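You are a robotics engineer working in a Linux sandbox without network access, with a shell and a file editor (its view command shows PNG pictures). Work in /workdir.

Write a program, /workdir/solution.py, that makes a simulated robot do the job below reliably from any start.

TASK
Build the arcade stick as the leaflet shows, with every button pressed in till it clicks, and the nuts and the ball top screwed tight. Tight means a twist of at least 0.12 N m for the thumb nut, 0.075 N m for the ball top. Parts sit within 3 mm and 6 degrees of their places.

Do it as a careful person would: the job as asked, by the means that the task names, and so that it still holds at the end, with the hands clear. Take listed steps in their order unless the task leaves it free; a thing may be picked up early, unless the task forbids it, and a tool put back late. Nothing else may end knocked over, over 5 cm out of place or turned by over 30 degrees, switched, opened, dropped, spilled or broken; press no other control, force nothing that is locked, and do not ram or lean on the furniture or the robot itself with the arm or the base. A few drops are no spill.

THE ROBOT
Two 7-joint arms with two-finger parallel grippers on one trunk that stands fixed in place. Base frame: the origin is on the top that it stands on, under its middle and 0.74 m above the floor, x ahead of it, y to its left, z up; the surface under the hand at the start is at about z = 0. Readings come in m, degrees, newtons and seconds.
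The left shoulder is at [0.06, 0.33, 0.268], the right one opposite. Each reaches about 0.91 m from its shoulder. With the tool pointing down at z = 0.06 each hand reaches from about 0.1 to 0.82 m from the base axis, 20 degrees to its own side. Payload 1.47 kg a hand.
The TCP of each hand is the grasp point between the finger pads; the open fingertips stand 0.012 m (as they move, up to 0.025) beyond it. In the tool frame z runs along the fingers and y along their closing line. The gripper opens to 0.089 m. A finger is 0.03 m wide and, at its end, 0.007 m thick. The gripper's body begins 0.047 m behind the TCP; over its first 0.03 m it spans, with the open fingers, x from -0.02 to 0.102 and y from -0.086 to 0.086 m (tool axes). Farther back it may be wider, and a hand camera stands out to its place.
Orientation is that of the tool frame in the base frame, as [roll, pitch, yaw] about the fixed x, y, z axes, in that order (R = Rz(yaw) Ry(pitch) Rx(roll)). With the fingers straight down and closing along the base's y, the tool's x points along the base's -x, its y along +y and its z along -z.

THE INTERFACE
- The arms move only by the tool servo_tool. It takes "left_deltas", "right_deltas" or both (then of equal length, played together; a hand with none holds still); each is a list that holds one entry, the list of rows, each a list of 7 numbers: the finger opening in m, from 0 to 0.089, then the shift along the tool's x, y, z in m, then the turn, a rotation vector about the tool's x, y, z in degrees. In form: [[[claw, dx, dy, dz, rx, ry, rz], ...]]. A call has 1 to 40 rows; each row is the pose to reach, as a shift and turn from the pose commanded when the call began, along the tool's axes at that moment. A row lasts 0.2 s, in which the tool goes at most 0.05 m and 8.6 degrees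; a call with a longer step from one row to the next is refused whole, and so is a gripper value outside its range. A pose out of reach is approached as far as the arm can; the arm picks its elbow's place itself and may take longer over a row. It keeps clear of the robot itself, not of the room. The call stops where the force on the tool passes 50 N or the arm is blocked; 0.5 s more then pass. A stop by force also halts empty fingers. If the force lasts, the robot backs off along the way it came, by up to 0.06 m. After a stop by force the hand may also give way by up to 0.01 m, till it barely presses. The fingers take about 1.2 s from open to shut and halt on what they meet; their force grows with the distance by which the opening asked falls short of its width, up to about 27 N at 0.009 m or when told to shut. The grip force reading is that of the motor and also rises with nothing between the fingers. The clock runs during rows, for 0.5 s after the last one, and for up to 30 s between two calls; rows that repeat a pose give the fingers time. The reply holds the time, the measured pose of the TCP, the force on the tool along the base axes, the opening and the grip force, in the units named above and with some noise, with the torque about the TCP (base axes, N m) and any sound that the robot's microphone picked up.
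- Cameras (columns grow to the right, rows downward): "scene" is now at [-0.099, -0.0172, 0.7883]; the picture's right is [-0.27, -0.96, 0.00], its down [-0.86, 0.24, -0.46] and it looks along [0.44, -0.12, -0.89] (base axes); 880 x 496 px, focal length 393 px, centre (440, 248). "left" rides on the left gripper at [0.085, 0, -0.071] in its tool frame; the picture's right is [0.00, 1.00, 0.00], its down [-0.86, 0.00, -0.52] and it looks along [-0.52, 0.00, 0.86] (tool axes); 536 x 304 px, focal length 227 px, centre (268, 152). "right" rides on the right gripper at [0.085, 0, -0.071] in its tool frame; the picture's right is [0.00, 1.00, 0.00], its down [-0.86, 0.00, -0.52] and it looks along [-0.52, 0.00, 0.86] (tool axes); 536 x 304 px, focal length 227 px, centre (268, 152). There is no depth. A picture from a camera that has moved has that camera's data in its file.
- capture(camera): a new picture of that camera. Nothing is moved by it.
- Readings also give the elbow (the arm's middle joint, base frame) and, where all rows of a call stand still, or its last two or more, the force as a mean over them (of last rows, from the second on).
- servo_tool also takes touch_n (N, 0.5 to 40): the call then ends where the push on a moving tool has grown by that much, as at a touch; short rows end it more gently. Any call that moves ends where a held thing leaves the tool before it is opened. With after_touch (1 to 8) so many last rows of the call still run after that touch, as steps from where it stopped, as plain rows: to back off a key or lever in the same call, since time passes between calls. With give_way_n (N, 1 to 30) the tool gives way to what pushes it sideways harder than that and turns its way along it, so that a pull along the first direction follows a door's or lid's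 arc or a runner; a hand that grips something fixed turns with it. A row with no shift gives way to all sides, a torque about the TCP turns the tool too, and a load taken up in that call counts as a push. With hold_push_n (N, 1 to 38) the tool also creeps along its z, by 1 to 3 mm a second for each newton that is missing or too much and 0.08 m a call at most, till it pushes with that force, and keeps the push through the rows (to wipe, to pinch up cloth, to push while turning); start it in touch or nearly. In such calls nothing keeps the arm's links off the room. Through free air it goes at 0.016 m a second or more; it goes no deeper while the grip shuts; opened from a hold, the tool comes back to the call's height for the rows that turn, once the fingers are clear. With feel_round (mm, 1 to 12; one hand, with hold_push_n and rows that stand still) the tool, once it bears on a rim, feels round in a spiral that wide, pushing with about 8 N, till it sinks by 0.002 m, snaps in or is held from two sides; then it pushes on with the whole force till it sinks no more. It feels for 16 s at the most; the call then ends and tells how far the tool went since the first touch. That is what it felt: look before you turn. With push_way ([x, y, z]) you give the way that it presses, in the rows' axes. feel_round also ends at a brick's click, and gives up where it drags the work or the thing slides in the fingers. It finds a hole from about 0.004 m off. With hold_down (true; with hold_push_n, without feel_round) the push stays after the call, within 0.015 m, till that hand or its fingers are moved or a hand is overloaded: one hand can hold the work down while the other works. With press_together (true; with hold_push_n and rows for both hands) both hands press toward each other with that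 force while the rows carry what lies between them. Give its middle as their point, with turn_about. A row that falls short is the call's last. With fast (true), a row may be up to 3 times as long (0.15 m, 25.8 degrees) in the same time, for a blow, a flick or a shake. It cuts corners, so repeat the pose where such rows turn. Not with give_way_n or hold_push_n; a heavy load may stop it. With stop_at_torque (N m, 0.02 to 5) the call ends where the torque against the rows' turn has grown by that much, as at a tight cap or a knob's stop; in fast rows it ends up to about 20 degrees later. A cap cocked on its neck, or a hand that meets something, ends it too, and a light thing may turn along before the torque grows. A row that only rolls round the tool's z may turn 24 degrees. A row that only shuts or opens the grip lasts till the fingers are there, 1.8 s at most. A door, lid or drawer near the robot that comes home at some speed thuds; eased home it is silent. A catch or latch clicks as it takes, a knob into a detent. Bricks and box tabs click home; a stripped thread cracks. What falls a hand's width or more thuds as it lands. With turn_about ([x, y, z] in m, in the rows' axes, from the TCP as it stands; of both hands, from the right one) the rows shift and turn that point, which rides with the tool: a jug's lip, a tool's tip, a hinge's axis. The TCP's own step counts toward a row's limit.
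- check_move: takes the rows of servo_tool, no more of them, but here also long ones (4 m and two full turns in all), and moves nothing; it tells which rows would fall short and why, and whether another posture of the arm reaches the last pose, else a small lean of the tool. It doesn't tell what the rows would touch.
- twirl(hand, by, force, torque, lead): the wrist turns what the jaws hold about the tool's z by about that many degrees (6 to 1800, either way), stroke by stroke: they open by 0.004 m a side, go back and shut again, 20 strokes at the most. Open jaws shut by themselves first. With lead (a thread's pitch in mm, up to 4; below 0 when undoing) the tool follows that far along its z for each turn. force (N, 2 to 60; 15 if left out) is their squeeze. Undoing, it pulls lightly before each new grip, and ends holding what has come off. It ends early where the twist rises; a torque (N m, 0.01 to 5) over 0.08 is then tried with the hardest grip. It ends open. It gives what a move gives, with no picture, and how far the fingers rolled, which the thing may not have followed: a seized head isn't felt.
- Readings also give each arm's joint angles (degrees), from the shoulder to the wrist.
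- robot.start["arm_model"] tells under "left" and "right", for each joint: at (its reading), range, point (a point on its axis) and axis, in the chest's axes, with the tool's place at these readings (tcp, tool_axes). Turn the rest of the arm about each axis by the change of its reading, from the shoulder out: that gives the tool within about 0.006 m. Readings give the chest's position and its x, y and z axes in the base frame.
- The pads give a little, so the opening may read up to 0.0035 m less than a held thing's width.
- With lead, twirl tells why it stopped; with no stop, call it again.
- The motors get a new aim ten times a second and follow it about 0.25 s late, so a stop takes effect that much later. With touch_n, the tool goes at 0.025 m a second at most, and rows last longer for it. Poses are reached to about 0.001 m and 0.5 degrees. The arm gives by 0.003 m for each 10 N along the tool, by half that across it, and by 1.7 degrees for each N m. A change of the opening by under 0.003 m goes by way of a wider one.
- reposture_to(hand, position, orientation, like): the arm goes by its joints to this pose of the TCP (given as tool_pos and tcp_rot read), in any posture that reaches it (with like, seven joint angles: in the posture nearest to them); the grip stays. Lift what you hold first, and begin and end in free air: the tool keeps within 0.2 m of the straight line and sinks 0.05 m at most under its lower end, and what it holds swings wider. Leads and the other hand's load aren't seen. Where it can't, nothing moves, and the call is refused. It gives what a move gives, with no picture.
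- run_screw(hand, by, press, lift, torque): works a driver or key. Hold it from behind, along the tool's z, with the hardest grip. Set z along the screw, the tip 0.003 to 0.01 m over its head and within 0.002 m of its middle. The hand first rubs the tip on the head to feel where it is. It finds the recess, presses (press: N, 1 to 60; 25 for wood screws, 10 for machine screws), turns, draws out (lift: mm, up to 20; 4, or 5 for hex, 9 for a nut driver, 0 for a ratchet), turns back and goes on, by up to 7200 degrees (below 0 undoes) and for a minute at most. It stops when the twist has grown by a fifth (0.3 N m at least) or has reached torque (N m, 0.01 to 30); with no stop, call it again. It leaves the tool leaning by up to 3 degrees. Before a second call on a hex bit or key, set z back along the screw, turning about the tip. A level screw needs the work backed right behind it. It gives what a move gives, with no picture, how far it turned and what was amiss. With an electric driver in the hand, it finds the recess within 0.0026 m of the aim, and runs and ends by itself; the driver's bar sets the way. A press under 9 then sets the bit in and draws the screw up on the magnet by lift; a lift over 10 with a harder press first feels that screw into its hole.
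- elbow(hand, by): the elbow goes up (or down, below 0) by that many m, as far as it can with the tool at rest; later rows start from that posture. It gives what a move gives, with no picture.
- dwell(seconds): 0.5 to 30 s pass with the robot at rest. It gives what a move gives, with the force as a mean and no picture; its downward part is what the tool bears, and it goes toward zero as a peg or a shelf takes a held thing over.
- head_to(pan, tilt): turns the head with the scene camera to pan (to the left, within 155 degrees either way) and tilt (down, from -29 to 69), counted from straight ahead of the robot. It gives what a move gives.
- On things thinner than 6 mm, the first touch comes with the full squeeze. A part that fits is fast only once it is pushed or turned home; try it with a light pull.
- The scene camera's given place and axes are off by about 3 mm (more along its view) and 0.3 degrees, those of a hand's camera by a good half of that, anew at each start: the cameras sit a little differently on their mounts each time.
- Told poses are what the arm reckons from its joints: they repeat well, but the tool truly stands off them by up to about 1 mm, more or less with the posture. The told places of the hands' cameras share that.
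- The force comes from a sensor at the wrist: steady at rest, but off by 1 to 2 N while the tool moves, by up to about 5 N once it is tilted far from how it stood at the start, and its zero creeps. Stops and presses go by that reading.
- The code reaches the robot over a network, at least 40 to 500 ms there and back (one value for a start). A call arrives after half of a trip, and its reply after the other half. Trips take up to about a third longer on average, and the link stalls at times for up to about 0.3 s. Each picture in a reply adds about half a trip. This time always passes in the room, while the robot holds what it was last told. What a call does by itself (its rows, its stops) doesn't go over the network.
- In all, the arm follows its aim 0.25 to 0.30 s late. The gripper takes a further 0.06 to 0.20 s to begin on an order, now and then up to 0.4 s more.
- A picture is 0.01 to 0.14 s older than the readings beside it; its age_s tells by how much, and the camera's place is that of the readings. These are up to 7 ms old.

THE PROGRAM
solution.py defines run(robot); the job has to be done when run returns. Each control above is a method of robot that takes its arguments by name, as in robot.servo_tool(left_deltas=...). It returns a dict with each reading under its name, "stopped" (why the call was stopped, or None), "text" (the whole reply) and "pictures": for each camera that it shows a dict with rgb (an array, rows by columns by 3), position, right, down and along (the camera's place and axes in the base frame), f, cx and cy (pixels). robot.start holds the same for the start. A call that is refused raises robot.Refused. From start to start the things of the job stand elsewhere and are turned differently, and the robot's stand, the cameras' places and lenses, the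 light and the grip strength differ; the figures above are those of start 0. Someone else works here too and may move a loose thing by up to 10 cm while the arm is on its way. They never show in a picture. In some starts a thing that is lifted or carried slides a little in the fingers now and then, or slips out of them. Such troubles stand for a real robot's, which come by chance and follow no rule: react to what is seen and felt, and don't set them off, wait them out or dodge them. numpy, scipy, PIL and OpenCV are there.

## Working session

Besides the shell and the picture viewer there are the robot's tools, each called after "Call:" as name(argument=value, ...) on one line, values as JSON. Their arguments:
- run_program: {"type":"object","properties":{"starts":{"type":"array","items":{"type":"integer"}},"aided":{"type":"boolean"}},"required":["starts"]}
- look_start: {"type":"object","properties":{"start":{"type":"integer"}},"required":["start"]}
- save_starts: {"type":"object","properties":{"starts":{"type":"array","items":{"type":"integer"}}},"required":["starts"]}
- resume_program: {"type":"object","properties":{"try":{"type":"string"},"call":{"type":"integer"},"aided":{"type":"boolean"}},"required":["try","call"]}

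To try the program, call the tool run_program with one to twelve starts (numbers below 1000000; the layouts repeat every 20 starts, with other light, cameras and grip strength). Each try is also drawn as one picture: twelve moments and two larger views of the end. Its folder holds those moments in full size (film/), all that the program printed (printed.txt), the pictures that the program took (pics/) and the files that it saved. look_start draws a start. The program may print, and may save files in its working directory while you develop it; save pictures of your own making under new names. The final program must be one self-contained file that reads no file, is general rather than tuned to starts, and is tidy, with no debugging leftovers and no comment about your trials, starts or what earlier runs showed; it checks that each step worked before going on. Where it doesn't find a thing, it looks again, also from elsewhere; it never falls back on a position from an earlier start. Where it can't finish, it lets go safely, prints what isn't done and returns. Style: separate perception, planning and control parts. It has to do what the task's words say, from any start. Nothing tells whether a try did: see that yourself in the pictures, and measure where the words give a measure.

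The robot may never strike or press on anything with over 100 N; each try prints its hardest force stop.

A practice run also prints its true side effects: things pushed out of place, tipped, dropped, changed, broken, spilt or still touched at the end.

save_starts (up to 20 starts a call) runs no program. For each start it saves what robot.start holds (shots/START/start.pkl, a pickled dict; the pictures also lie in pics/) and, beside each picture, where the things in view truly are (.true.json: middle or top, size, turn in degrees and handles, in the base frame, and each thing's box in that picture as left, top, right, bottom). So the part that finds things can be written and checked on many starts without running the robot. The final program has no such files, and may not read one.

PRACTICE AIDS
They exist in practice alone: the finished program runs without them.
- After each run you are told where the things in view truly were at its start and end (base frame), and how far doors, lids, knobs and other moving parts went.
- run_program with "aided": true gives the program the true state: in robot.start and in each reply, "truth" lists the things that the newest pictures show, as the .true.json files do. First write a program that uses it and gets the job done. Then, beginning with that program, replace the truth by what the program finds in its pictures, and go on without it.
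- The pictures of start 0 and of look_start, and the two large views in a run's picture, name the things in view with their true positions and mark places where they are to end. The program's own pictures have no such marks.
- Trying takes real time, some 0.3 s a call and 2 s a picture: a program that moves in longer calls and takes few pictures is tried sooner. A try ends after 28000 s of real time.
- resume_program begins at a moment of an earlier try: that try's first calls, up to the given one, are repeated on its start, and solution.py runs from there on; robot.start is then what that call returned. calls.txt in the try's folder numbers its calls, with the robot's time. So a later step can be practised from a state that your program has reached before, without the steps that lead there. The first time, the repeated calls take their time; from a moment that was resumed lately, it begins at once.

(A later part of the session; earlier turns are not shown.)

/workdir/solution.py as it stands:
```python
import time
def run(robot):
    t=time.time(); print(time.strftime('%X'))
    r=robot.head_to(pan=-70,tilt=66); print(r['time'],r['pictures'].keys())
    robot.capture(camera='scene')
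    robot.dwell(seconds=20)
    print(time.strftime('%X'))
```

```bash
cd /workdir && cat src/geometry.py src/robot_model.py src/planning.py
```

```text
import itertools
from dataclasses import dataclass, field

import cv2
import numpy as np
from scipy.spatial.transform import Rotation


# ============================================================================
# Geometry
# ============================================================================

MM = 0.001
UP = np.array([0.0, 0.0, 1.0])


def rot_z(deg):
    a = np.radians(np.asarray(deg, float))
    c, s, o, i = np.cos(a), np.sin(a), np.zeros_like(a), np.ones_like(a)
    return np.stack([c, -s, o, s, c, o, o, o, i], -1).reshape(a.shape + (3, 3))


def rot_y(deg):
    a = np.radians(np.asarray(deg, float))
    c, s, o, i = np.cos(a), np.sin(a), np.zeros_like(a), np.ones_like(a)
    return np.stack([c, o, s, o, i, o, -s, o, c], -1).reshape(a.shape + (3, 3))


def rot_vec(deg):
    return Rotation.from_rotvec(deg, degrees=True).as_matrix()


def turn_of(R):
    return Rotation.from_matrix(R).as_rotvec(degrees=True)


def wrap(deg, period=360.0):
    return (np.asarray(deg) + period / 2) % period - period / 2


def norm(v):
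    return np.linalg.norm(v, axis=-1)


def unit(v):
    return v / np.maximum(norm(v), 1e-12)[..., None]


def bearing(v):
    return float(np.degrees(np.arctan2(v[1], v[0])))


class Pose:
    """A rigid frame: place p and axes R. `a @ b` chains frames, `a(x)` maps points."""

    def __init__(self, p=(0.0, 0.0, 0.0), R=None):
        self.p = np.array(p, float)
        self.R = np.eye(3) if R is None else np.array(R, float)

    def __matmul__(self, other):
        return Pose(self(other.p), self.R @ other.R)

    def __call__(self, points):
        return np.asarray(points, float) @ self.R.T + self.p

    def inverse(self):
        return Pose(-self.p @ self.R, self.R.T)

    def shifted(self, by):
        return Pose(self.p + by, self.R)

    def raised(self, by):
        return self.shifted(by * UP)

    @property
    def yaw(self):
        return bearing(self.R[:, 0])

    @property
    def tilt(self):
        return float(np.degrees(np.arccos(np.clip(self.R[2, 2], -1, 1))))


def upright(p, yaw=0.0):
    return Pose(p, rot_z(yaw))


def tool_down(heading=0.0, pitch=0.0):
    """Tool axes with the fingers down and the camera facing `heading`; `pitch` swings the fingertips that way."""
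    return rot_z(heading) @ rot_y(-pitch) @ np.diag([-1.0, 1.0, -1.0])


from geometry import *
# ============================================================================
# The robot's build
# ============================================================================

FULL_OPEN = 0.089
FINGER_HALF_WIDTH = 0.015
CAMERA_IN_TOOL = Pose([0.085, 0.0, -0.071], [[0, -0.8567, -0.5158], [1, 0, 0], [0, -0.5158, 0.8567]])


def fingertip(width):
    """How far the fingertips stand beyond the TCP at this opening."""
    return np.sqrt(0.055 ** 2 - (width / 2 - 0.0095) ** 2) - 0.0305


def sphere_chain(a, b, radius):
    """Rows of x, y, z, radius (m) that fill a capsule given in mm."""
    a, b = np.array(a, float), np.array(b, float)
    steps = np.linspace(0, 1, int(np.ceil(norm(b - a) / radius)) + 1)[:, None]
    return np.c_[a + steps * (b - a), np.full(len(steps), radius)] * MM


def finger_spheres(width):
    half, tip = width / 2 / MM, fingertip(width) / MM
    rows = []
    for side in (1, -1):
        rows += [(x, side * (half + 3.3), tip - z, 3.6) for x in (-12, -4, 4, 12) for z in (3.6, 12)]
        rows += [(x, side * (half + 6), tip - z, 7) for x in (-7, 7) for z in (17, 31)]
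        rows += [(0, side * (half + y), tip - z, 14) for y, z in ((8, 46), (22, 59), (34, 68))]
    return np.array(rows) * MM


PALM_SPHERES = np.array([
    (0, -30, -68, 25), (0, 0, -68, 25), (0, 30, -68, 25), (0, -20, -100, 34), (0, 20, -100, 34), (0, 0, -135, 46),
    (0, 0, -170, 50), (-38, 0, -100, 29), (62, 0, -105, 14), (92, 0, -82, 22)]) * MM

LINK_CAPSULES = [
    (0, (0, 0, -240), (0, 0, -20), 48), (0, (0, 0, 0), (0, 70, 0), 52),
    (1, (0, 72, 40), (0, 72, 115), 48), (1, (0, 20, 125), (0, 0, 190), 48),
    (2, (15, 0, 225), (52, 0, 293), 52),
    (3, (0, -20, 0), (0, -72, 0), 54), (3, (-25, -85, 30), (-77, -85, 85), 35), (3, (-77, -50, 98), (-77, 0, 100), 44),
    (3, (-77, 0, 140), (-77, 0, 220), 42),
    (4, (0, -25, -100), (0, -60, -85), 38), (4, (0, -62, -55), (0, -62, 0), 33),
    (5, (0, -15, 0), (-76, 0, -14), 39), (5, (-40, 0, 30), (-76, 0, 50), 39)]

HEAD_POLE = np.vstack([sphere_chain((0, 0, 10), (0, 0, 30), 62), sphere_chain((0, 0, 105), (58, 0, 105), 30),
                       sphere_chain((0, 0, 130), (-160, 0, 740), 28), sphere_chain((-125, 0, 830), (-125, 0, 831), 100)])


class Kinematics:
    """One arm: its frames for given joint angles, and its postures for a given tool pose."""

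    UPPER = np.array([0.0525, 0.0, 0.293])
    FORE = np.array([-0.0775, 0.0, 0.3425])
    HAND = np.array([-0.076, 0.0, 0.247])

    def __init__(self, model, chest):
        self.shoulder = np.array(model['point'][0]) + chest
        odd = np.sign(model['axis'][0][2])
        self.sign = np.array([odd, 1, odd, 1, odd, 1, odd])
        self.low, self.high = np.array(model['range']).T
        chains = [(link, sphere_chain(a, b, r)) for link, a, b, r in LINK_CAPSULES]
        self.links = [np.vstack([c for link, c in chains if link == k]) for k in range(6)]
        self.link_of = np.concatenate([np.full(len(s), k) for k, s in enumerate(self.links)])

    def frames(self, q):
        """Axes and origins of the seven links; the last is the tool."""
        a = np.asarray(q, float) * self.sign
        axes = [rot_z(a[..., 0])]
        for j in range(1, 7):
            axes.append(axes[-1] @ (rot_y(a[..., j]) if j % 2 else rot_z(a[..., j] + (180 if j == 6 else 0))))
        shoulder = np.broadcast_to(self.shoulder, a.shape[:-1] + (3,))
        elbow = shoulder + axes[2] @ self.UPPER
        wrist = elbow + axes[3] @ self.FORE
        return axes, [shoulder, shoulder, shoulder, elbow, wrist, wrist, wrist + axes[5] @ self.HAND]

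    def tool(self, q):
        axes, origins = self.frames(q)
        return Pose(origins[6], axes[6])

    def spheres(self, q, hand):
        """Centres and radii of the spheres round the links, followed by those of `hand` (tool frame)."""
        axes, origins = self.frames(q)
        groups = self.links + [hand]
        centres = [s[:, :3] @ np.swapaxes(R, -1, -2) + o[..., None, :] for s, R, o in zip(groups, axes, origins)]
        return np.concatenate(centres, -2), np.concatenate([s[:, 3] for s in groups])

    def jacobian(self, q):
        axes, origins = self.frames(q)
        spin = np.stack([axes[j][..., 1 if j % 2 else 2] * self.sign[j] for j in range(7)], -2)
        lever = origins[6][..., None, :] - np.stack(origins, -2)
        return np.swapaxes(np.concatenate([np.cross(spin, lever), spin], -1), -1, -2)

    def follow(self, q, shift, turn=(0, 0, 0), steps=4):
        """Joint angles along a straight tool move, taking the least joint motion as the servo does."""
        twist = np.r_[shift, np.radians(turn)] / steps

        def advance(at):
            J = self.jacobian(at)
            Jt = np.swapaxes(J, -1, -2)
            return np.degrees(Jt @ np.linalg.inv(J @ Jt + 1e-7 * np.eye(6)) @ twist)

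        path = [np.array(q, float)]
        for _ in range(steps):
            path.append(path[-1] + advance(path[-1] + advance(path[-1]) / 2))
        return np.stack(path)

    def limit_gap(self, q):
        return np.minimum(q - self.low, self.high - q)

    def postures(self, pose, step=4.0):
        """Joint angles, sampled along the arm's free motion, that put the tool at `pose`."""
        psi = np.radians(np.arange(0, 360, step))[:, None]
        z = pose.R[:, 2]
        x6 = np.cos(psi) * pose.R[:, 0] + np.sin(psi) * pose.R[:, 1]
        span = pose.p - self.HAND[2] * z - self.HAND[0] * x6 - self.shoulder
        upper, fore = norm(self.UPPER), norm(self.FORE)
        with np.errstate(invalid='ignore'):
            bend = np.arccos((norm(span) ** 2 - upper ** 2 - fore ** 2) / (2 * upper * fore))
            q4 = np.degrees(bend + np.arctan2(*self.UPPER[::2]) - np.arctan2(*self.FORE[::2]))
            local = self.UPPER @ rot_y(q4) + self.FORE
            along, across = span @ z, np.sum(span * x6, 1)
            spread = np.arccos(local[:, 2] / np.hypot(along, across))
        found = []
        for side in (1, -1):
            t = (np.arctan2(across, along) + side * spread)[:, None]
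            z4 = np.cos(t) * z + np.sin(t) * x6
            x4 = unit(span - local[:, 2:] * z4) * np.sign(local[:, :1])
            y4, y6 = np.cross(z4, x4), np.cross(z, x6)
            R3 = np.stack([x4, y4, z4], -1) @ rot_y(-q4)
            q5 = np.arctan2(-np.sum(y6 * x4, 1), np.sum(y6 * y4, 1))
            for lean in (1, -1):
                q1 = np.arctan2(lean * R3[:, 1, 2], lean * R3[:, 0, 2])
                q2 = lean * np.arccos(np.clip(R3[:, 2, 2], -1, 1))
                q3 = np.arctan2(lean * R3[:, 2, 1], -lean * R3[:, 2, 0])
                found.append(np.degrees(np.stack([q1, q2, q3, np.radians(q4), q5, -t[:, 0], -psi[:, 0] - np.pi], 1)))
        q = np.concatenate(found)
        q = q[np.isfinite(q).all(1)] * self.sign
        q[:, [0, 2, 4, 5, 6]] = wrap(q[:, [0, 2, 4, 5, 6]])
        return q[(self.limit_gap(q) > 0).all(1)]


from robot_model import *
# ============================================================================
# Planning
# ============================================================================

@dataclass
class Solid:
    """An upright prism on the table: a rectangle (`half`) grown by `radius`, up to height `top`."""
    centre: np.ndarray
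    top: float
    radius: float = 0.0
    half: tuple = (0.0, 0.0)
    yaw: float = 0.0

    def plan_distance(self, points):
        local = np.abs((points[..., :2] - self.centre[:2]) @ rot_z(self.yaw)[:2, :2]) - self.half
        return norm(np.maximum(local, 0)) + np.minimum(local.max(-1), 0) - self.radius

    def distance(self, points):
        side, above = self.plan_distance(points), points[..., 2] - self.top
        return np.hypot(np.maximum(side, 0), np.maximum(above, 0)) + np.minimum(np.maximum(side, above), 0)


@dataclass
class Room:
    """The fixed surroundings: the wall on the right and the leaflets that lean behind the work."""
    wall_y: float
    foot_y: np.ndarray
    foot_x: np.ndarray

    LEAFLET_NORMAL = np.array([-0.81, 0.0, 0.587])
    LEAFLET_HEIGHT = 0.27
    LEAFLET_DEPTH = 0.2

    def foot(self, y):
        return np.interp(y, self.foot_y, self.foot_x)

    def distance(self, points):
        x, y, z = np.moveaxis(points, -1, 0)
        foot = self.foot(y)
        leaflet = np.maximum((x - foot) * self.LEAFLET_NORMAL[0] + z * self.LEAFLET_NORMAL[2], z - self.LEAFLET_HEIGHT)
        return np.minimum(np.minimum(leaflet, self.foot_x.min() + self.LEAFLET_DEPTH + 0.03 - x), y - self.wall_y)


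@dataclass
class Site:
    """A planned visit: the posture at the hover point and the tool poses there and at the work."""
    q: np.ndarray
    hover: Pose
    work: Pose
    cost: float


class Planner:
    """Chooses postures and joint-space routes for one arm that keep clear of the room, the things and the robot."""

    LINK_MARGIN = (0.018, 0.05)
    PALM_MARGIN = (0.004, 0.025)
    FINGER_MARGIN = (0.0005, 0.008)
    TRAVEL_MARGIN = (0.012, 0.03)
    SELF_MARGIN = (0.006, 0.035)
    LINK_FLOOR = 0.09
    CLUTTER_HEIGHT = 0.04
    LIMIT_MARGIN = np.array([8, 8, 8, 3, 8, 8, 10])

    def __init__(self, kin, world):
        self.kin = kin
        self.world = world
        self.random = np.random.default_rng(0)

    def slack(self, q, width, solids, load=None, travelling=False):
        """Clearance of postures `q`: below 0 is too close, 1 or more is ample."""
        fingers = finger_spheres(width)
        hand = np.vstack([PALM_SPHERES, fingers] + ([] if load is None else [load]))
        centres, radii = self.kin.spheres(q, hand)
        n_links, n_palm = len(self.kin.link_of), len(PALM_SPHERES)
        link_of = np.r_[self.kin.link_of, np.full(len(hand), 6)]
        margin = np.array([self.LINK_MARGIN] * n_links + [self.PALM_MARGIN] * n_palm
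                          + [self.FINGER_MARGIN] * (len(hand) - n_palm))
        margin[link_of == 5] = (0.008, 0.03)
        if travelling:
            margin = np.maximum(margin, self.TRAVEL_MARGIN)
        gap = self.world.room.distance(centres)
        floor = np.select([link_of == 0, link_of < 6], [-1.0, self.LINK_FLOOR], self.CLUTTER_HEIGHT if travelling else -0.01)
        gap = np.minimum(gap, centres[..., 2] - floor)
        hand_centres = centres[..., n_links:, :]
        low, high = hand_centres.reshape(-1, 3).min(0), hand_centres.reshape(-1, 3).max(0)
        for solid in solids:
            reach = norm(np.array(solid.half)) + solid.radius + 0.06
            if solid.top > low[2] - 0.06 and norm(solid.centre[:2] - np.clip(solid.centre[:2], low[:2], high[:2])) < reach:
                gap[..., n_links:] = np.minimum(gap[..., n_links:], solid.distance(hand_centres))
        slack = ((gap - radii - margin[:, 0]) / (margin[:, 1] - margin[:, 0]))[..., link_of > 0].min(-1)

        others = self.world.robot_spheres(apart_from=self.kin)
        gaps = [self._gap(centres[..., link_of > 0, :], radii[link_of > 0], others[:, :3], others[:, 3]) - 0.006]
        for near, far in ((link_of <= 1, link_of >= 4), (link_of == 2, link_of >= 5), (link_of == 3, link_of == 6)):
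            gaps.append(self._gap(centres[..., near, :], radii[near], centres[..., far, :], radii[far]))
        own = (np.min(gaps, 0) - self.SELF_MARGIN[0]) / (self.SELF_MARGIN[1] - self.SELF_MARGIN[0])
        return np.minimum(slack, own)

    @staticmethod
    def _gap(a, ra, b, rb):
        a, b = a.astype(np.float32), b.astype(np.float32)
        square = np.sum(a * a, -1)[..., None] + np.sum(b * b, -1)[..., None, :] - 2 * a @ np.swapaxes(b, -1, -2)
        return (np.sqrt(np.maximum(square, 0)) - (ra[:, None] + rb).astype(np.float32)).min((-1, -2))

    def strain(self, q):
        """Penalty for postures near the joint limits, near a singularity or with the elbow swung out."""
        near_limit = np.maximum(1 - self.kin.limit_gap(q) / (3 * self.LIMIT_MARGIN), 0) ** 2
        J = self.kin.jacobian(q) * np.array([1, 1, 1, 0.25, 0.25, 0.25])[:, None]
        weakest = np.sqrt(np.maximum(np.linalg.eigvalsh(J @ np.swapaxes(J, -1, -2))[..., 0], 0))
        swing = np.abs(self.kin.frames(q)[0][3][..., 2, 1])
        return 4 * near_limit.sum(-1) + 8 * np.maximum(1 - weakest / 0.07, 0) ** 2 + 3 * swing ** 2

    def sites(self, options, now, width, solids, rise, load=None, spin=0.0, keep=24):
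        """Ways to work at one of `options` (pose, extra cost), coming straight down from `rise` above it; best first.

        With `spin`, the tool must also be free to roll that many degrees to either side.
        """
        batches = [self.kin.postures(pose) for pose, _ in options]
        q = np.concatenate(batches)
        which = np.concatenate([np.full(len(b), k) for k, b in enumerate(batches)])
        fits = (self.kin.limit_gap(q) > self.LIMIT_MARGIN + spin * np.eye(7)[6]).all(1)
        q, which = q[fits], which[fits]
        if not len(q):
            return []
        cost = self.strain(q) + np.array([extra for _, extra in options])[which]
        if now is not None:
            cost += np.abs(q - now)[:, :6].max(1) / 50 + np.abs(q - now)[:, 6] / 150
        slack = self.slack(q, width, solids)
        best = np.argsort(np.where(slack > 0, cost + self._crowding(slack), np.inf))[:keep]
        best = best[slack[best] > 0]
        if not len(best):
            return []
        q, which, cost = q[best], which[best], cost[best]
        path = self.kin.follow(q, rise * UP, steps=5)
        checked = [path]
        if spin:
            checked += [self.kin.follow(q, np.zeros(3), way * spin * UP, steps=int(spin / 15) + 1) for way in (1, -1)]
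        checked = np.concatenate(checked)
        slack = np.minimum(self.slack(checked, width, solids).min(0), self.slack(path[-1], width, solids, load, True) + 0.01)
        fits = (self.kin.limit_gap(checked) > self.LIMIT_MARGIN / 2).all((0, 2))
        cost = cost + self._crowding(slack) + self.strain(path[-1]) / 2
        sites = []
        for k in np.argsort(cost):
            work = options[which[k]][0]
            if fits[k] and slack[k] > 0 and norm(self.kin.tool(path[-1, k]).p - work.p - rise * UP) < 0.004:
                sites.append(Site(path[-1, k], work.raised(rise), work, float(cost[k])))
        return sites

    @staticmethod
    def _crowding(slack):
        return 8 * np.maximum(1 - slack, 0) ** 2

    def route(self, start, goal, width, solids, load=None):
        """Postures to pass through on the way from `start` to `goal`, or None."""
        def slack(q):
            return self.slack(q, width, solids, load, travelling=True)

        ends = np.array([start, goal])
        allowed = np.minimum(slack(ends) - 0.05, 0)

        def clear(a, b):
            line = np.linspace(a, b, int(np.abs(b - a).max() / 2.5) + 2)
            near_end = np.abs(line[:, None] - ends).max(-1) < 25
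            need = np.where(near_end, allowed, 0).min(1)
            coarse = slice(len(line) // 8, None, len(line) // 4 + 1)
            return (slack(line[coarse]) >= need[coarse]).all() and (slack(line) >= need).all()

        if clear(start, goal):
            return self._split([start, goal])
        lifted = [self.kin.follow(ends, h * UP)[-1] for h in (0.06, 0.14)]
        middle = [(pair[0] + pair[1]) / 2 for pair in lifted]
        for spread in (12, 30, 60):
            blend = self.random.random((150, 1))
            vias = lifted[0][0] * blend + lifted[0][1] * (1 - blend) + self.random.normal(0, spread, (150, 7))
            vias = np.vstack(middle + lifted + [vias])
            vias = vias[(self.kin.limit_gap(vias) > self.LIMIT_MARGIN / 2).all(1)]
            vias = vias[slack(vias) > 0.3]
            length = norm(vias - start) + norm(vias - goal) + 150 * (1 + self.kin.frames(vias)[0][6][:, 2, 2])
            vias = vias[np.argsort(length)[:30]]
            from_start, to_goal = [], []
            for via in vias:
                first, second = clear(start, via), clear(via, goal)
                if first and second:
                    return self._split([start, via, goal])
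                from_start += [via] * first
                to_goal += [via] * second
            for a, b in sorted(itertools.product(from_start, to_goal), key=lambda ab: norm(ab[0] - ab[1]))[:40]:
                if clear(a, b):
                    return self._split([start, a, b, goal])
        return None

    def _split(self, postures):
        """Cuts legs on which the tool would stray from its straight line, since the robot refuses those."""
        result = []
        for a, b in zip(postures, postures[1:]):
            track = self.kin.frames(np.linspace(a, b, 15))[1][6]
            strays = norm(track - np.linspace(track[0], track[-1], 15)).max() > 0.14
            sinks = track[:, 2].min() < min(track[0, 2], track[-1, 2]) - 0.03
            result += self._split([a, (a + b) / 2, b]) if strays or sinks else [b]
        return result
```

```bash
cd /workdir && cat tools/dev.py tools/common.py tools/mont.py; cat runs/007_start0/solution.py
```

```text
import sys, time; sys.path.insert(0,'/workdir/src'); sys.path.insert(0,'/workdir/tools')
import numpy as np
from kin import *
np.set_printoptions(precision=4,suppress=True,linewidth=170)
Rot=Rotation
CAM=np.array([0.085,0,-0.071])
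def rmat(rpy): return Rot.from_euler('xyz', rpy, degrees=True).as_matrix()
import pickle
MODEL=pickle.load(open('/workdir/shots/0/start.pkl','rb'))['arm_model']
class Arm:
    def __init__(s, robot, side):
        s.r=robot; s.side=side; s.sync(robot.start); s.w=min(0.089,robot.start[side+'_width']+0.0003)
        s.K=Kinematics(MODEL[side],np.array([0,0,0.268]))
    def note(s,rep):
        s.rep=rep; s.q=np.array(rep[s.side+'_joint angles']); s.mp=np.array(rep[s.side+'_tool_pos']); s.mR=rmat(rep[s.side+'_tcp_rot']); s.F=np.array(rep[s.side+'_force']); s.T=np.array(rep[s.side+'_wrist_torque'])
    def sync(s, rep):
        s.note(rep); s.p=s.mp.copy(); s.R=s.mR.copy()
    def show(s,tag=''):
        r=s.rep; 
        std=('left_','right_','chest','head','time','left joints','right joints')
        extra=[l for l in r['text'].split('\n') if not l.startswith(std)]
        print(f"[{tag}] t={r['time']} p={s.mp} rot={r[s.side+'_tcp_rot']} F={s.F} T={s.T} w={r[s.side+'_width']} g={r[s.side+'_finger_force']} q={s.q.round(0).astype(int).tolist()}",extra)
    def rows(s,rows,**kw):
        return s.r.servo_tool(**{s.side+'_deltas':[[list(map(float,r)) for r in rows]]}, **kw)
    def move(s, p=None, R=None, w=None, step=0.04, hold=0, **kw):
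        R = s.R if R is None else R
        p = s.p if p is None else np.array(p,float)
        w = s.w if w is None else w
        d=s.R.T@(p-s.p); rv=Rot.from_matrix(s.R.T@R).as_rotvec(degrees=True)
        n=int(max(1,np.ceil(np.linalg.norm(d)/step),np.ceil(np.linalg.norm(rv)/8)))
        rows=[[w,*(d*k/n),*(rv*k/n)] for k in range(1,n+1)]
        rows+=[rows[-1]]*hold
        rep=s.rows(rows,**kw)
        s.w=w
        if rep['stopped'] or 'hold_push_n' in kw or 'give_way_n' in kw: s.sync(rep)
        else: s.p=p; s.R=R; s.note(rep)
        if rep['stopped']: print('STOP',rep['stopped'])
        return rep
    def rel(s,d,**kw): return s.move(s.p+np.array(d),**kw)
    def look(s, cam, R, **kw):
        return s.move(np.array(cam)-R@CAM,R,**kw)
    def jump(s,p,R,like=None):
        if like is None:
            Q=s.K.postures(np.array(p,float),R,step=2)
            like=Q[np.argmin(np.abs(Q[:,2])+np.abs(Q[:,4])+0.1*np.abs(Q[:,0]))]
        rep=s.r.reposture_to(hand=s.side,position=list(map(float,p)),orientation=Rot.from_matrix(R).as_euler('xyz',degrees=True).tolist(),like=list(map(float,like)))
        s.note(rep); s.p=np.array(p,float); s.R=R
        if rep['stopped']: print('STOP',rep['stopped']); s.sync(rep)
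        return rep
    def joints(s,q):
        p,R=s.K.tool(q); return s.jump(p,R,q)
    def pic(s): return s.r.capture(camera=s.side)
def tip(w): return 0.0245-0.055+np.sqrt(0.055**2-(w/2-0.0095)**2)
def thing(rep,name,near=None):
    l=[t for t in rep['truth'] if t['name']==name] if isinstance(rep['truth'],list) else [t for t in rep['truth']['things'] if t['name']==name]
    if near is not None: l.sort(key=lambda t:np.linalg.norm(np.array(t['centre'][:2])-near[:2]))
    return l[0] if l else None
def lookat(cam,target,up=(0,0,1)):
    a=unit(np.array(target,float)-cam); r=unit(np.cross(a,-np.array(up,float))); d=np.cross(a,r)
    T=np.array([[0,1,0],[-0.8567,0,-0.5158],[-0.5158,0,0.8567]]).T
    R=np.stack([r,d,a],1)@T.T
    return np.array(cam)-R@CAM,R
def case_pt(u,v,z,c=(0.2647,-0.0811)): return np.array([c[0]+v/1000,c[1]-u/1000,z/1000])
import json, pickle, glob, numpy as np, cv2
from PIL import Image
def loadpic(f):
    f=f[:-4] if f.endswith('.png') else f
    d=json.load(open(f+'.json')); d={k:(np.array(v) if isinstance(v,list) else v) for k,v in d.items()}
    d['rgb']=np.array(Image.open(f+'.png').convert('RGB')); return d
def proj(p,X):
    d=np.asarray(X,float)-p['position']; z=d@p['along']
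    return np.stack([p['cx']+p['f']*(d@p['right'])/z, p['cy']+p['f']*(d@p['down'])/z],-1), z
def back(p,u,v,z=0):
    r=p['along']+p['right']*(u-p['cx'])/p['f']+p['down']*(v-p['cy'])/p['f']
    return p['position']+r*(z-p['position'][2])/r[2]
def ortho(p,x0,x1,y0,y1,res,z=0,off=0.5):
    xs=np.arange(x1,x0,-res); ys=np.arange(y1,y0,-res)
    X=np.stack([*np.meshgrid(xs,ys,indexing='ij'),np.full((len(xs),len(ys)),z)],-1)
    uv,d=proj(p,X); uv=uv-off; uv[d<=0]=-10
    return cv2.remap(p['rgb'],uv[...,0].astype('f4'),uv[...,1].astype('f4'),cv2.INTER_CUBIC)
def truth(s):
    seen={}
    for c in ['scene','left','right']:
        for t in json.load(open(f'/workdir/shots/{s}/pics/000_{c}.true.json'))['things']:
            seen[(t['name'],tuple(t['centre']))]=t
    return list(seen.values())
def plane(p,o,ex,ey,x0,x1,y0,y1,res,grid=0.01,off=0.5,gain=1.0,gamma=1.0):
    xs=np.arange(x0,x1,res); ys=np.arange(y0,y1,res)
    X=np.array(o)+xs[None,:,None]*np.array(ex)+ys[:,None,None]*np.array(ey)
    uv,d=proj(p,X); uv=uv-off; uv[d<=0]=-10
    im=cv2.remap(p['rgb'],uv[...,0].astype('f4'),uv[...,1].astype('f4'),cv2.INTER_CUBIC)
    im=np.clip(255*(im/255.)**gamma*gain,0,255).astype('u1')
    if grid:
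        ov=im.copy()
        for k in range(int(np.ceil(x0/grid)),int(x1/grid)+1):
            c=int(round((k*grid-x0)/res)); cv2.line(ov,(c,0),(c,len(ys)),(0,255,0) if k%5==0 else (255,255,0)); cv2.putText(im,str(int(round(k*grid*1000))),(c+1,10),0,0.33,(255,0,0))
        for k in range(int(np.ceil(y0/grid)),int(y1/grid)+1):
            c=int(round((k*grid-y0)/res)); cv2.line(ov,(0,c),(len(xs),c),(0,255,0) if k%5==0 else (255,255,0)); cv2.putText(im,str(int(round(k*grid*1000))),(0,c-1),0,0.33,(255,0,0))
        im=cv2.addWeighted(im,0.75,ov,0.25,0)
    return im
def save(ims,cols,out='/workdir/view/m.png'):
    h=max(i.shape[0] for i in ims); w=max(i.shape[1] for i in ims)
    W=np.zeros((h*((len(ims)+cols-1)//cols),w*cols,3),'u1')
    for k,i in enumerate(ims): W[k//cols*h:k//cols*h+i.shape[0],k%cols*w:k%cols*w+i.shape[1]]=i if i.ndim==3 else i[...,None]
    Image.fromarray(W).save(out)
import sys
from PIL import Image, ImageDraw
def mont(files,out,cols=2,scale=1,rot=0,crop=None,label=True):
    ims=[]
    for f in files:
        im=Image.open(f).convert('RGB')
        if crop: im=im.crop(crop)
        if rot: im=im.rotate(rot)
        im=im.resize((int(im.width*scale),int(im.height*scale)),Image.LANCZOS)
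        if label: ImageDraw.Draw(im).text((2,2),f.split('/')[-1][:-4],fill=(255,255,0))
        ims.append(im)
    w=max(i.width for i in ims);h=max(i.height for i in ims)
    W=Image.new('RGB',(w*cols,h*((len(ims)+cols-1)//cols)))
    for i,im in enumerate(ims): W.paste(im,((i%cols)*w,(i//cols)*h))
    W.save(out)
if __name__=='__main__':
    import argparse
    a=argparse.ArgumentParser(); a.add_argument('files',nargs='+'); a.add_argument('-o',default='/workdir/view/m.png'); a.add_argument('-c',type=int,default=2); a.add_argument('-s',type=float,default=1); a.add_argument('-r',type=int,default=0); a.add_argument('-k',default=None)
    a=a.parse_args(); mont(a.files,a.o,a.c,a.s,a.r,tuple(map(int,a.k.split(','))) if a.k else None)
import sys; sys.path.insert(0,'/workdir/tools')
from dev import *
def grip_pose(c,yaw,ztop,dip,tilt):
    a=np.array([-8,50.]);b=np.array([2,-36.]); d=unit(a-b); m=((a-d*12.3)+(b+d*15.3))/2
    head=yaw+np.degrees(np.arctan2(d[1],d[0]))-90
    R=tool_down(head,-tilt)
    pt=np.array([c[0],c[1],ztop-dip])+rot_z(yaw)@np.array([m[0],m[1],0])/1000
    return pt-R@np.array([-0.015,0,tip(0.061)]),R
def run(robot):
    L=Arm(robot,'left'); A=Arm(robot,'right')
    p,R=grip_pose([0.2834,0.131],3.0,0.015,0.005,42)
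    Q=A.K.postures(p,R,step=4); print(Q[Q[:,1]>0].round(0)[::3])
    A.jump(p+[0,0,0.1],R); A.move(p+[0,0,0.02],w=0.068); r=A.pic(); A.show('over'); print(thing(r,'control panel'))
    A.move(p,step=0.005,touch_n=4); A.show('in'); A.pic()
    A.move(w=0.04); A.show('grip')
    A.rel([0,0,0.03],step=0.01,hold=3); A.show('lift'); print(thing(A.pic(),'control panel'))
    A.rel([0,0,0.08],hold=10); A.show('lift'); print(thing(A.pic(),'control panel'))
    p2,R2=grip_pose([0.2647,-0.0811],-90,0.051,0.005,42)
    A.move(p2+[0,0,0.075],R2,hold=2); A.show('over'); print(thing(A.pic(),'control panel'))
    robot.capture(camera='scene')
```

View /workdir/start0/pics/000_scene.png

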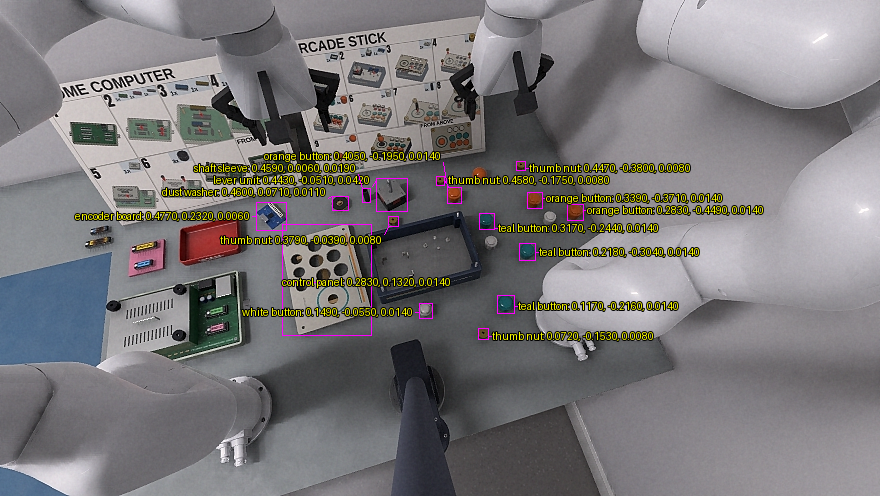

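```bash
cd /workdir && cat src/kin.py tools/bundle.py tools/layouts.py; cat runs/006_start0/solution.py; cat runs/006_start0/calls.txt | tail -30; cat runs/007_start0/calls.txt | tail; ls runs/*/pics | head -120
```

```text
import numpy as np
from scipy.spatial.transform import Rotation

UP = np.array([0.0, 0.0, 1.0])

def rot_z(deg):
    a = np.radians(np.asarray(deg, float))
    c, s, o, l = np.cos(a), np.sin(a), np.zeros_like(a), np.ones_like(a)
    return np.stack([c, -s, o, s, c, o, o, o, l], -1).reshape(a.shape + (3, 3))

def rot_y(deg):
    a = np.radians(np.asarray(deg, float))
    c, s, o, l = np.cos(a), np.sin(a), np.zeros_like(a), np.ones_like(a)
    return np.stack([c, o, s, o, l, o, -s, o, c], -1).reshape(a.shape + (3, 3))

def wrap(deg):
    return (np.asarray(deg) + 180.0) % 360.0 - 180.0

def unit(v):
    return v / np.linalg.norm(v, axis=-1, keepdims=True)

def tool_down(yaw=0.0, pitch=0.0):
    """Fingers down; the hand camera looks toward the heading yaw; pitch swings the fingertips that way."""
    return rot_z(yaw) @ rot_y(-pitch) @ np.diag([-1.0, 1.0, -1.0])

class Kinematics:
    UPPER = np.array([0.0525, 0.0, 0.293])
    FORE = np.array([-0.0775, 0.0, 0.3425])
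    HAND = np.array([-0.076, 0.0, 0.247])

    def __init__(self, model, chest):
        self.shoulder = np.array(model['point'][0]) + chest
        odd = np.sign(model['axis'][0][2])
        self.sign = np.array([odd, 1, odd, 1, odd, 1, odd])
        self.low, self.high = np.array(model['range']).T

    def frames(self, q):
        a = np.asarray(q, float) * self.sign
        R = [rot_z(a[..., 0])]
        for j in range(1, 7):
            R.append(R[-1] @ (rot_y(a[..., j]) if j % 2 else rot_z(a[..., j] + (180 if j == 6 else 0))))
        s = np.broadcast_to(self.shoulder, a.shape[:-1] + (3,))
        e = s + R[2] @ self.UPPER
        w = e + R[3] @ self.FORE
        return R, [s, s, e, e, w, w, w + R[5] @ self.HAND]

    def tool(self, q):
        R, p = self.frames(q)
        return p[6], R[6]

    def postures(self, p, R, step=6.0, margin=4.0):
        """All joint vectors (sampled along the arm's free motion) that put the tool at p, R."""
        psi = np.radians(np.arange(0, 360, step))[:, None]
        z = R[:, 2]
        x6 = np.cos(psi) * R[:, 0] + np.sin(psi) * R[:, 1]
        sw = p - self.HAND[2] * z - self.HAND[0] * x6 - self.shoulder
        dist = np.linalg.norm(sw, axis=1)
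        l1, l2 = np.linalg.norm(self.UPPER), np.linalg.norm(self.FORE)
        with np.errstate(invalid='ignore'):
            bend = np.arccos((dist ** 2 - l1 ** 2 - l2 ** 2) / (2 * l1 * l2))
            q4 = np.degrees(bend + np.arctan2(*self.UPPER[::2]) - np.arctan2(*self.FORE[::2]))
            local = self.UPPER @ rot_y(q4) + self.FORE
            a, b = sw @ z, np.sum(sw * x6, 1)
            spread = np.arccos(local[:, 2] / np.hypot(a, b))
        out = []
        for side in (1, -1):
            t = (np.arctan2(b, a) + side * spread)[:, None]
            f = np.cos(t) * z + np.sin(t) * x6
            x4 = unit(sw - local[:, 2:] * f) * np.sign(local[:, :1])
            R4 = np.stack([x4, np.cross(f, x4), f], -1)
            R3 = R4 @ rot_y(-q4)
            y6 = np.cross(z, x6)
            q5 = np.degrees(np.arctan2(-np.sum(y6 * x4, 1), np.sum(y6 * R4[..., 1], 1)))
            q6 = -np.degrees(t[:, 0])
            q7 = -np.degrees(psi[:, 0]) - 180
            for lean in (1, -1):
                q2 = lean * np.degrees(np.arccos(np.clip(R3[:, 2, 2], -1, 1)))
                q1 = np.degrees(np.arctan2(lean * R3[:, 1, 2], lean * R3[:, 0, 2]))
                q3 = np.degrees(np.arctan2(lean * R3[:, 2, 1], -lean * R3[:, 2, 0]))
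                out.append(np.stack([q1, q2, q3, q4 - 1e-9, q5, q6, q7], 1))
        q = np.concatenate(out)
        q = q[np.isfinite(q).all(1)] * self.sign
        q[:, [0, 2, 4, 5, 6]] = wrap(q[:, [0, 2, 4, 5, 6]])
        return q[((q > self.low + margin) & (q < self.high - margin)).all(1)]
"""dev tool: multi-view edge bundle fit with named parameters (mm, deg)"""
import sys; sys.path.insert(0,'/workdir/src'); sys.path.insert(0,'/workdir/tools')
from common import *
from kin import *
from scipy.optimize import least_squares
Rot=Rotation
CAMP=dict(cx=0,cy=0,cz=0,rx=0,ry=0,rz=0,fs=0,k1=0)
def cam(p,g):
    A=np.stack([p['right'],p['down'],p['along']],1)
    return p['position']+A@np.array([g['cx'],g['cy'],g['cz']])/1000, A@Rot.from_rotvec([g['rx'],g['ry'],g['rz']],degrees=True).as_matrix()
def prj(p,g,X):
    c,A=cam(p,g); d=(X-c)@A; n=d[:,:2]/d[:,2:]
    n=n*(1+g['fs']/100+g['k1']/100*np.sum(n*n,1,keepdims=True))
    return n*p['f']+[p['cx']-.5,p['cy']-.5]
def fixed(p,g):
    c,A=cam(p,g); q=dict(p); q.update(position=c,right=A[:,0],down=A[:,1],along=A[:,2]); return q
def circle(x,y,z,r,n=32,a0=0,a1=360):
    a=np.radians(np.linspace(a0,a1,n,endpoint=False)+(a1-a0)/n/2); N=np.stack([np.cos(a),np.sin(a),0*a],1)
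    return np.array([x,y,z])+r*N, np.cross([0,0,1],N), N
def line(a,b,out,n=12):
    a=np.array(a,float);b=np.array(b,float); t=(np.arange(n)+.5)/n
    return a+t[:,None]*(b-a), np.tile(unit(b-a),(n,1)), np.tile(np.array(out,float),(n,1))
def run(pics,model,g,free,reaches=(6,4,2.5,2,2),show=None,minc=6):
    """model(g,eye)-> list of (P,T,N,chan,use) world metres; chan rgb weights: rises outward; None=any"""
    g=dict(g)
    for p in pics: p['F']=cv2.GaussianBlur(p['rgb'].astype('f4'),(0,0),0.6)
    def pts(p,g): 
        return model(g,cam(p,g)[0])
    for reach in reaches:
        obs=[]
        for p in pics:
            o=[]
            for P,T,N,ch,use in pts(p,g):
                uv=prj(p,g,P); t=unit(prj(p,g,P+T*1e-4)-uv); n=np.stack([-t[:,1],t[:,0]],1); n*=np.sign(np.sum((prj(p,g,P+N*1e-4)-uv)*n,1))[:,None]
                s=np.arange(-reach-.5,reach+.51,0.25); S=(uv[:,None]+s[None,:,None]*n[:,None]).astype('f4')
                I=cv2.remap(p['F'],S[...,0],S[...,1],cv2.INTER_CUBIC,borderMode=cv2.BORDER_REPLICATE)
                D=I[:,4:]-I[:,:-4]; D=np.linalg.norm(D,axis=2)/1.7 if ch is None else D@np.array(ch,float)
                k=D.argmax(1); kk=np.clip(k,1,D.shape[1]-2); i=np.arange(len(k)); a,b,c=D[i,kk-1],D[i,kk],D[i,kk+1]
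                off=s[2:-2][kk]+0.25*np.clip((a-c)/(2*(a-2*b+c)-1e-9),-1,1)
                ok=use&(k==kk)&(b>minc)&(uv[:,0]>3)&(uv[:,0]<p['rgb'].shape[1]-4)&(uv[:,1]>3)&(uv[:,1]<p['rgb'].shape[0]-4)
                o.append((uv+off[:,None]*n,n,ok))
            obs.append([np.concatenate(z) for z in zip(*o)])
        def res(x,split=False):
            h=dict(g); h.update(zip(free,x)); r=[]
            for p,(m,n,ok) in zip(pics,obs):
                P=np.concatenate([e[0] for e in pts(p,h)]); r.append(np.sum((prj(p,h,P)-m)*n,1)[ok])
            return r if split else np.concatenate(r+[0.01*(x-x0)])
        x0=np.array([g[k] for k in free],float)
        sol=least_squares(res,x0,loss='cauchy',f_scale=reach/8,diff_step=None,x_scale=1,max_nfev=12)
        g.update(zip(free,sol.x))
    print('median res',[round(float(np.median(np.abs(r))),2) for r in res(sol.x,True)],[int(o[2].sum()) for o in obs])
    print({k:round(float(g[k]),2) for k in free})
    if show:
        ims=[]
        for p,(m,n,ok) in zip(pics,obs):
            E=pts(p,g); P=np.concatenate([e[0] for e in E]); use=np.concatenate([e[4] for e in E]); uv=prj(p,g,P)
            lo=np.maximum(uv.min(0)-12,0).astype(int); hi=np.minimum(uv.max(0)+12,p['rgb'].shape[1::-1]).astype(int)
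            k=show/max(hi-lo); im=cv2.resize((255*(p['rgb'][lo[1]:hi[1],lo[0]:hi[0]]/255)**.7).astype('u1'),None,fx=k,fy=k,interpolation=cv2.INTER_CUBIC)
            for a,o in zip(uv[use],ok[use]): cv2.circle(im,tuple(np.round(((a-lo+.5)*k-.5)*16).astype(int)),16,(0,255,0) if o else (255,0,0),-1,cv2.LINE_AA,4)
            ims.append(im)
        save(ims,min(len(ims),max(1,1500//show)))
    return g
def place(E,x,y,yaw,eye,z=0):
    R=rot_z(yaw); o=np.array([x,y,z])/1000; out=[]
    for (P,T,N),ch,vis in E:
        P=P/1000@R.T+o; T=T@R.T; N=N@R.T; s=np.sum(N*unit(eye-P),1)
        use=np.ones(len(P),bool) if vis==0 else (s*vis>0.0)
        out.append((P,T,N,ch,use))
    return out
WALL=[-.49,-.59,-.79,-.79,-.69,-.69,-.79,-.59,-.59,-.79,-.79,-.79,-.54,-.69,-.49,-.79,-.69,-.59,-.69,-.49]
import sys; sys.path.insert(0,'/workdir/tools')
from dev import *
def run(robot):
    L=Arm(robot,'left'); A=Arm(robot,'right')
    L.joints([-10,-30,0,125,0,85,0])
    A.joints([60,-30,0,150,0,60,90])
    for cam,tgt in (([0.36,0.19,0.48],[0.06,-0.33,0.42]),):
        L.jump(*lookat(np.array(cam),tgt)); L.pic(); L.show(); A.show()
    A.joints([60,-30,0,100,0,110,90]); L.pic()
    A.joints([0,-30,0,150,0,60,90]); L.pic();
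    L.joints([-10,-30,0,125,0,85,0])
    # lever
    A.jump([0.443,-0.051,0.16],tool_down(107)); r=A.pic(); t=thing(r,'lever unit'); print(t)
    c=np.array(t['centre']); R=tool_down(t['yaw']%90+90)
    A.move([c[0],c[1],0.1],R,w=0.07); A.move([c[0],c[1],0.025+tip(0.052)],step=0.02); A.show('at lever'); A.pic()
    A.move(w=0.04); A.show('grip')
    A.rel([0,0,0.08]); A.show('lift'); A.pic()
    A.move(case_pt(-58,-6,130),tool_down(90)); A.show('over'); 
    A.move(case_pt(-58,-6,25+25+tip(0.052)*1000),step=0.02,hold=2); A.show('near'); print(thing(A.pic(),'lever unit'))
    A.rel([0,0,-0.025],step=0.005,touch_n=5); A.show('touch')
    A.move(w=0.06); A.show('open'); A.rel([0,0,0.08]);print(thing(A.pic(),'lever unit'))
    A.joints([10,-20,0,120,0,80,0])
    # board
    L.jump([0.47,0.22,0.16],tool_down(209)); r=L.pic(); t=thing(r,'encoder board'); print(t)
    c=np.array(t['centre']); R=tool_down(t['yaw']+180)
    L.move([c[0],c[1],0.07],R,w=0.056); L.pic(); L.move([c[0],c[1],0.002+tip(0.038)],step=0.02); L.show('at board'); L.pic()
    L.move(w=0.028); L.show('grip')
    L.rel([0,0,0.08]); L.show('lift'); L.pic()
    L.jump([0.3,0.0,0.2],tool_down(90))
    L.move(case_pt(40,30,130),tool_down(90)); L.show('over'); 
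    L.move(case_pt(40,30,25+tip(0.038)*1000),step=0.02,hold=2); L.show('near'); print(thing(L.pic(),'encoder board'))
    L.rel([0,0,-0.02],step=0.005,touch_n=4); L.show('touch'); L.pic()
    L.move(w=0.045); L.show('open'); L.rel([0,0,0.08]);print(thing(L.pic(),'encoder board'))
    L.joints([-10,-30,0,125,0,85,0])
15 24.8 s servo_tool
16 25.9 s servo_tool
17 26.0 s capture
18 27.9 s servo_tool
19 29.5 s servo_tool
20 29.6 s capture
21 31.4 s servo_tool
22 32.5 s servo_tool
23 33.5 s servo_tool
24 33.6 s capture
25 37.5 s reposture_to
26 39.2 s reposture_to
27 39.3 s capture
28 40.7 s servo_tool
29 40.8 s capture
30 42.1 s servo_tool
31 42.3 s capture
32 43.8 s servo_tool
33 45.1 s servo_tool
34 45.2 s capture
35 47.7 s reposture_to
36 49.9 s servo_tool
37 52.8 s servo_tool
38 52.9 s capture
39 54.1 s servo_tool
40 54.2 s capture
41 55.9 s servo_tool
42 57.1 s servo_tool
43 57.2 s capture
44 59.6 s reposture_to
48 66.4 s servo_tool
49 66.6 s capture
50 67.9 s servo_tool
51 69.8 s servo_tool
52 69.9 s capture
53 73.0 s servo_tool
54 73.2 s capture
55 77.2 s servo_tool
56 77.3 s capture
57 77.5 s capture
runs/002_start1/pics:
000_left.json
000_left.png
000_right.json
000_right.png
000_scene.json
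000_scene.png

runs/003_start0/pics:
000_left.json
000_left.png
000_right.json
000_right.png
000_scene.json
000_scene.png
003_right.json
003_right.png
004_scene.json
004_scene.png
006_right.json
006_right.png
008_right.json
008_right.png
011_right.json
011_right.png
013_right.json
013_right.png
016_right.json
016_right.png
018_right.json
018_right.png
020_right.json
020_right.png
023_right.json
023_right.png
025_right.json
025_right.png
029_right.json
029_right.png
031_right.json
031_right.png
033_right.json
033_right.png
036_right.json
036_right.png
038_right.json
038_right.png

runs/004_start4/pics:
000_left.json
000_left.png
000_right.json
000_right.png
000_scene.json
000_scene.png
004_scene.json
004_scene.png
006_scene.json
006_scene.png
009_scene.json
009_scene.png
011_left.json
011_left.png
012_right.json
012_right.png
014_left.json
014_left.png
015_right.json
015_right.png
018_left.json
018_left.png
020_left.json
020_left.png
021_right.json
021_right.png
023_left.json
023_left.png
024_right.json
024_right.png
027_left.json
027_left.png
028_right.json
028_right.png
030_left.json
030_left.png
031_right.json
031_right.png
033_left.json
033_left.png
036_left.json
036_left.png

runs/005_start0/pics:
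000_left.json
000_left.png
000_right.json
000_right.png
000_scene.json
000_scene.png
005_right.json
005_right.png
008_right.json
008_right.png
010_right.json
010_right.png
013_right.json
013_right.png
016_right.json
016_right.png
018_right.json
018_right.png
020_right.json
020_right.png
023_right.json
023_right.png
026_right.json
026_right.png
028_right.json
028_right.png
031_right.json
```

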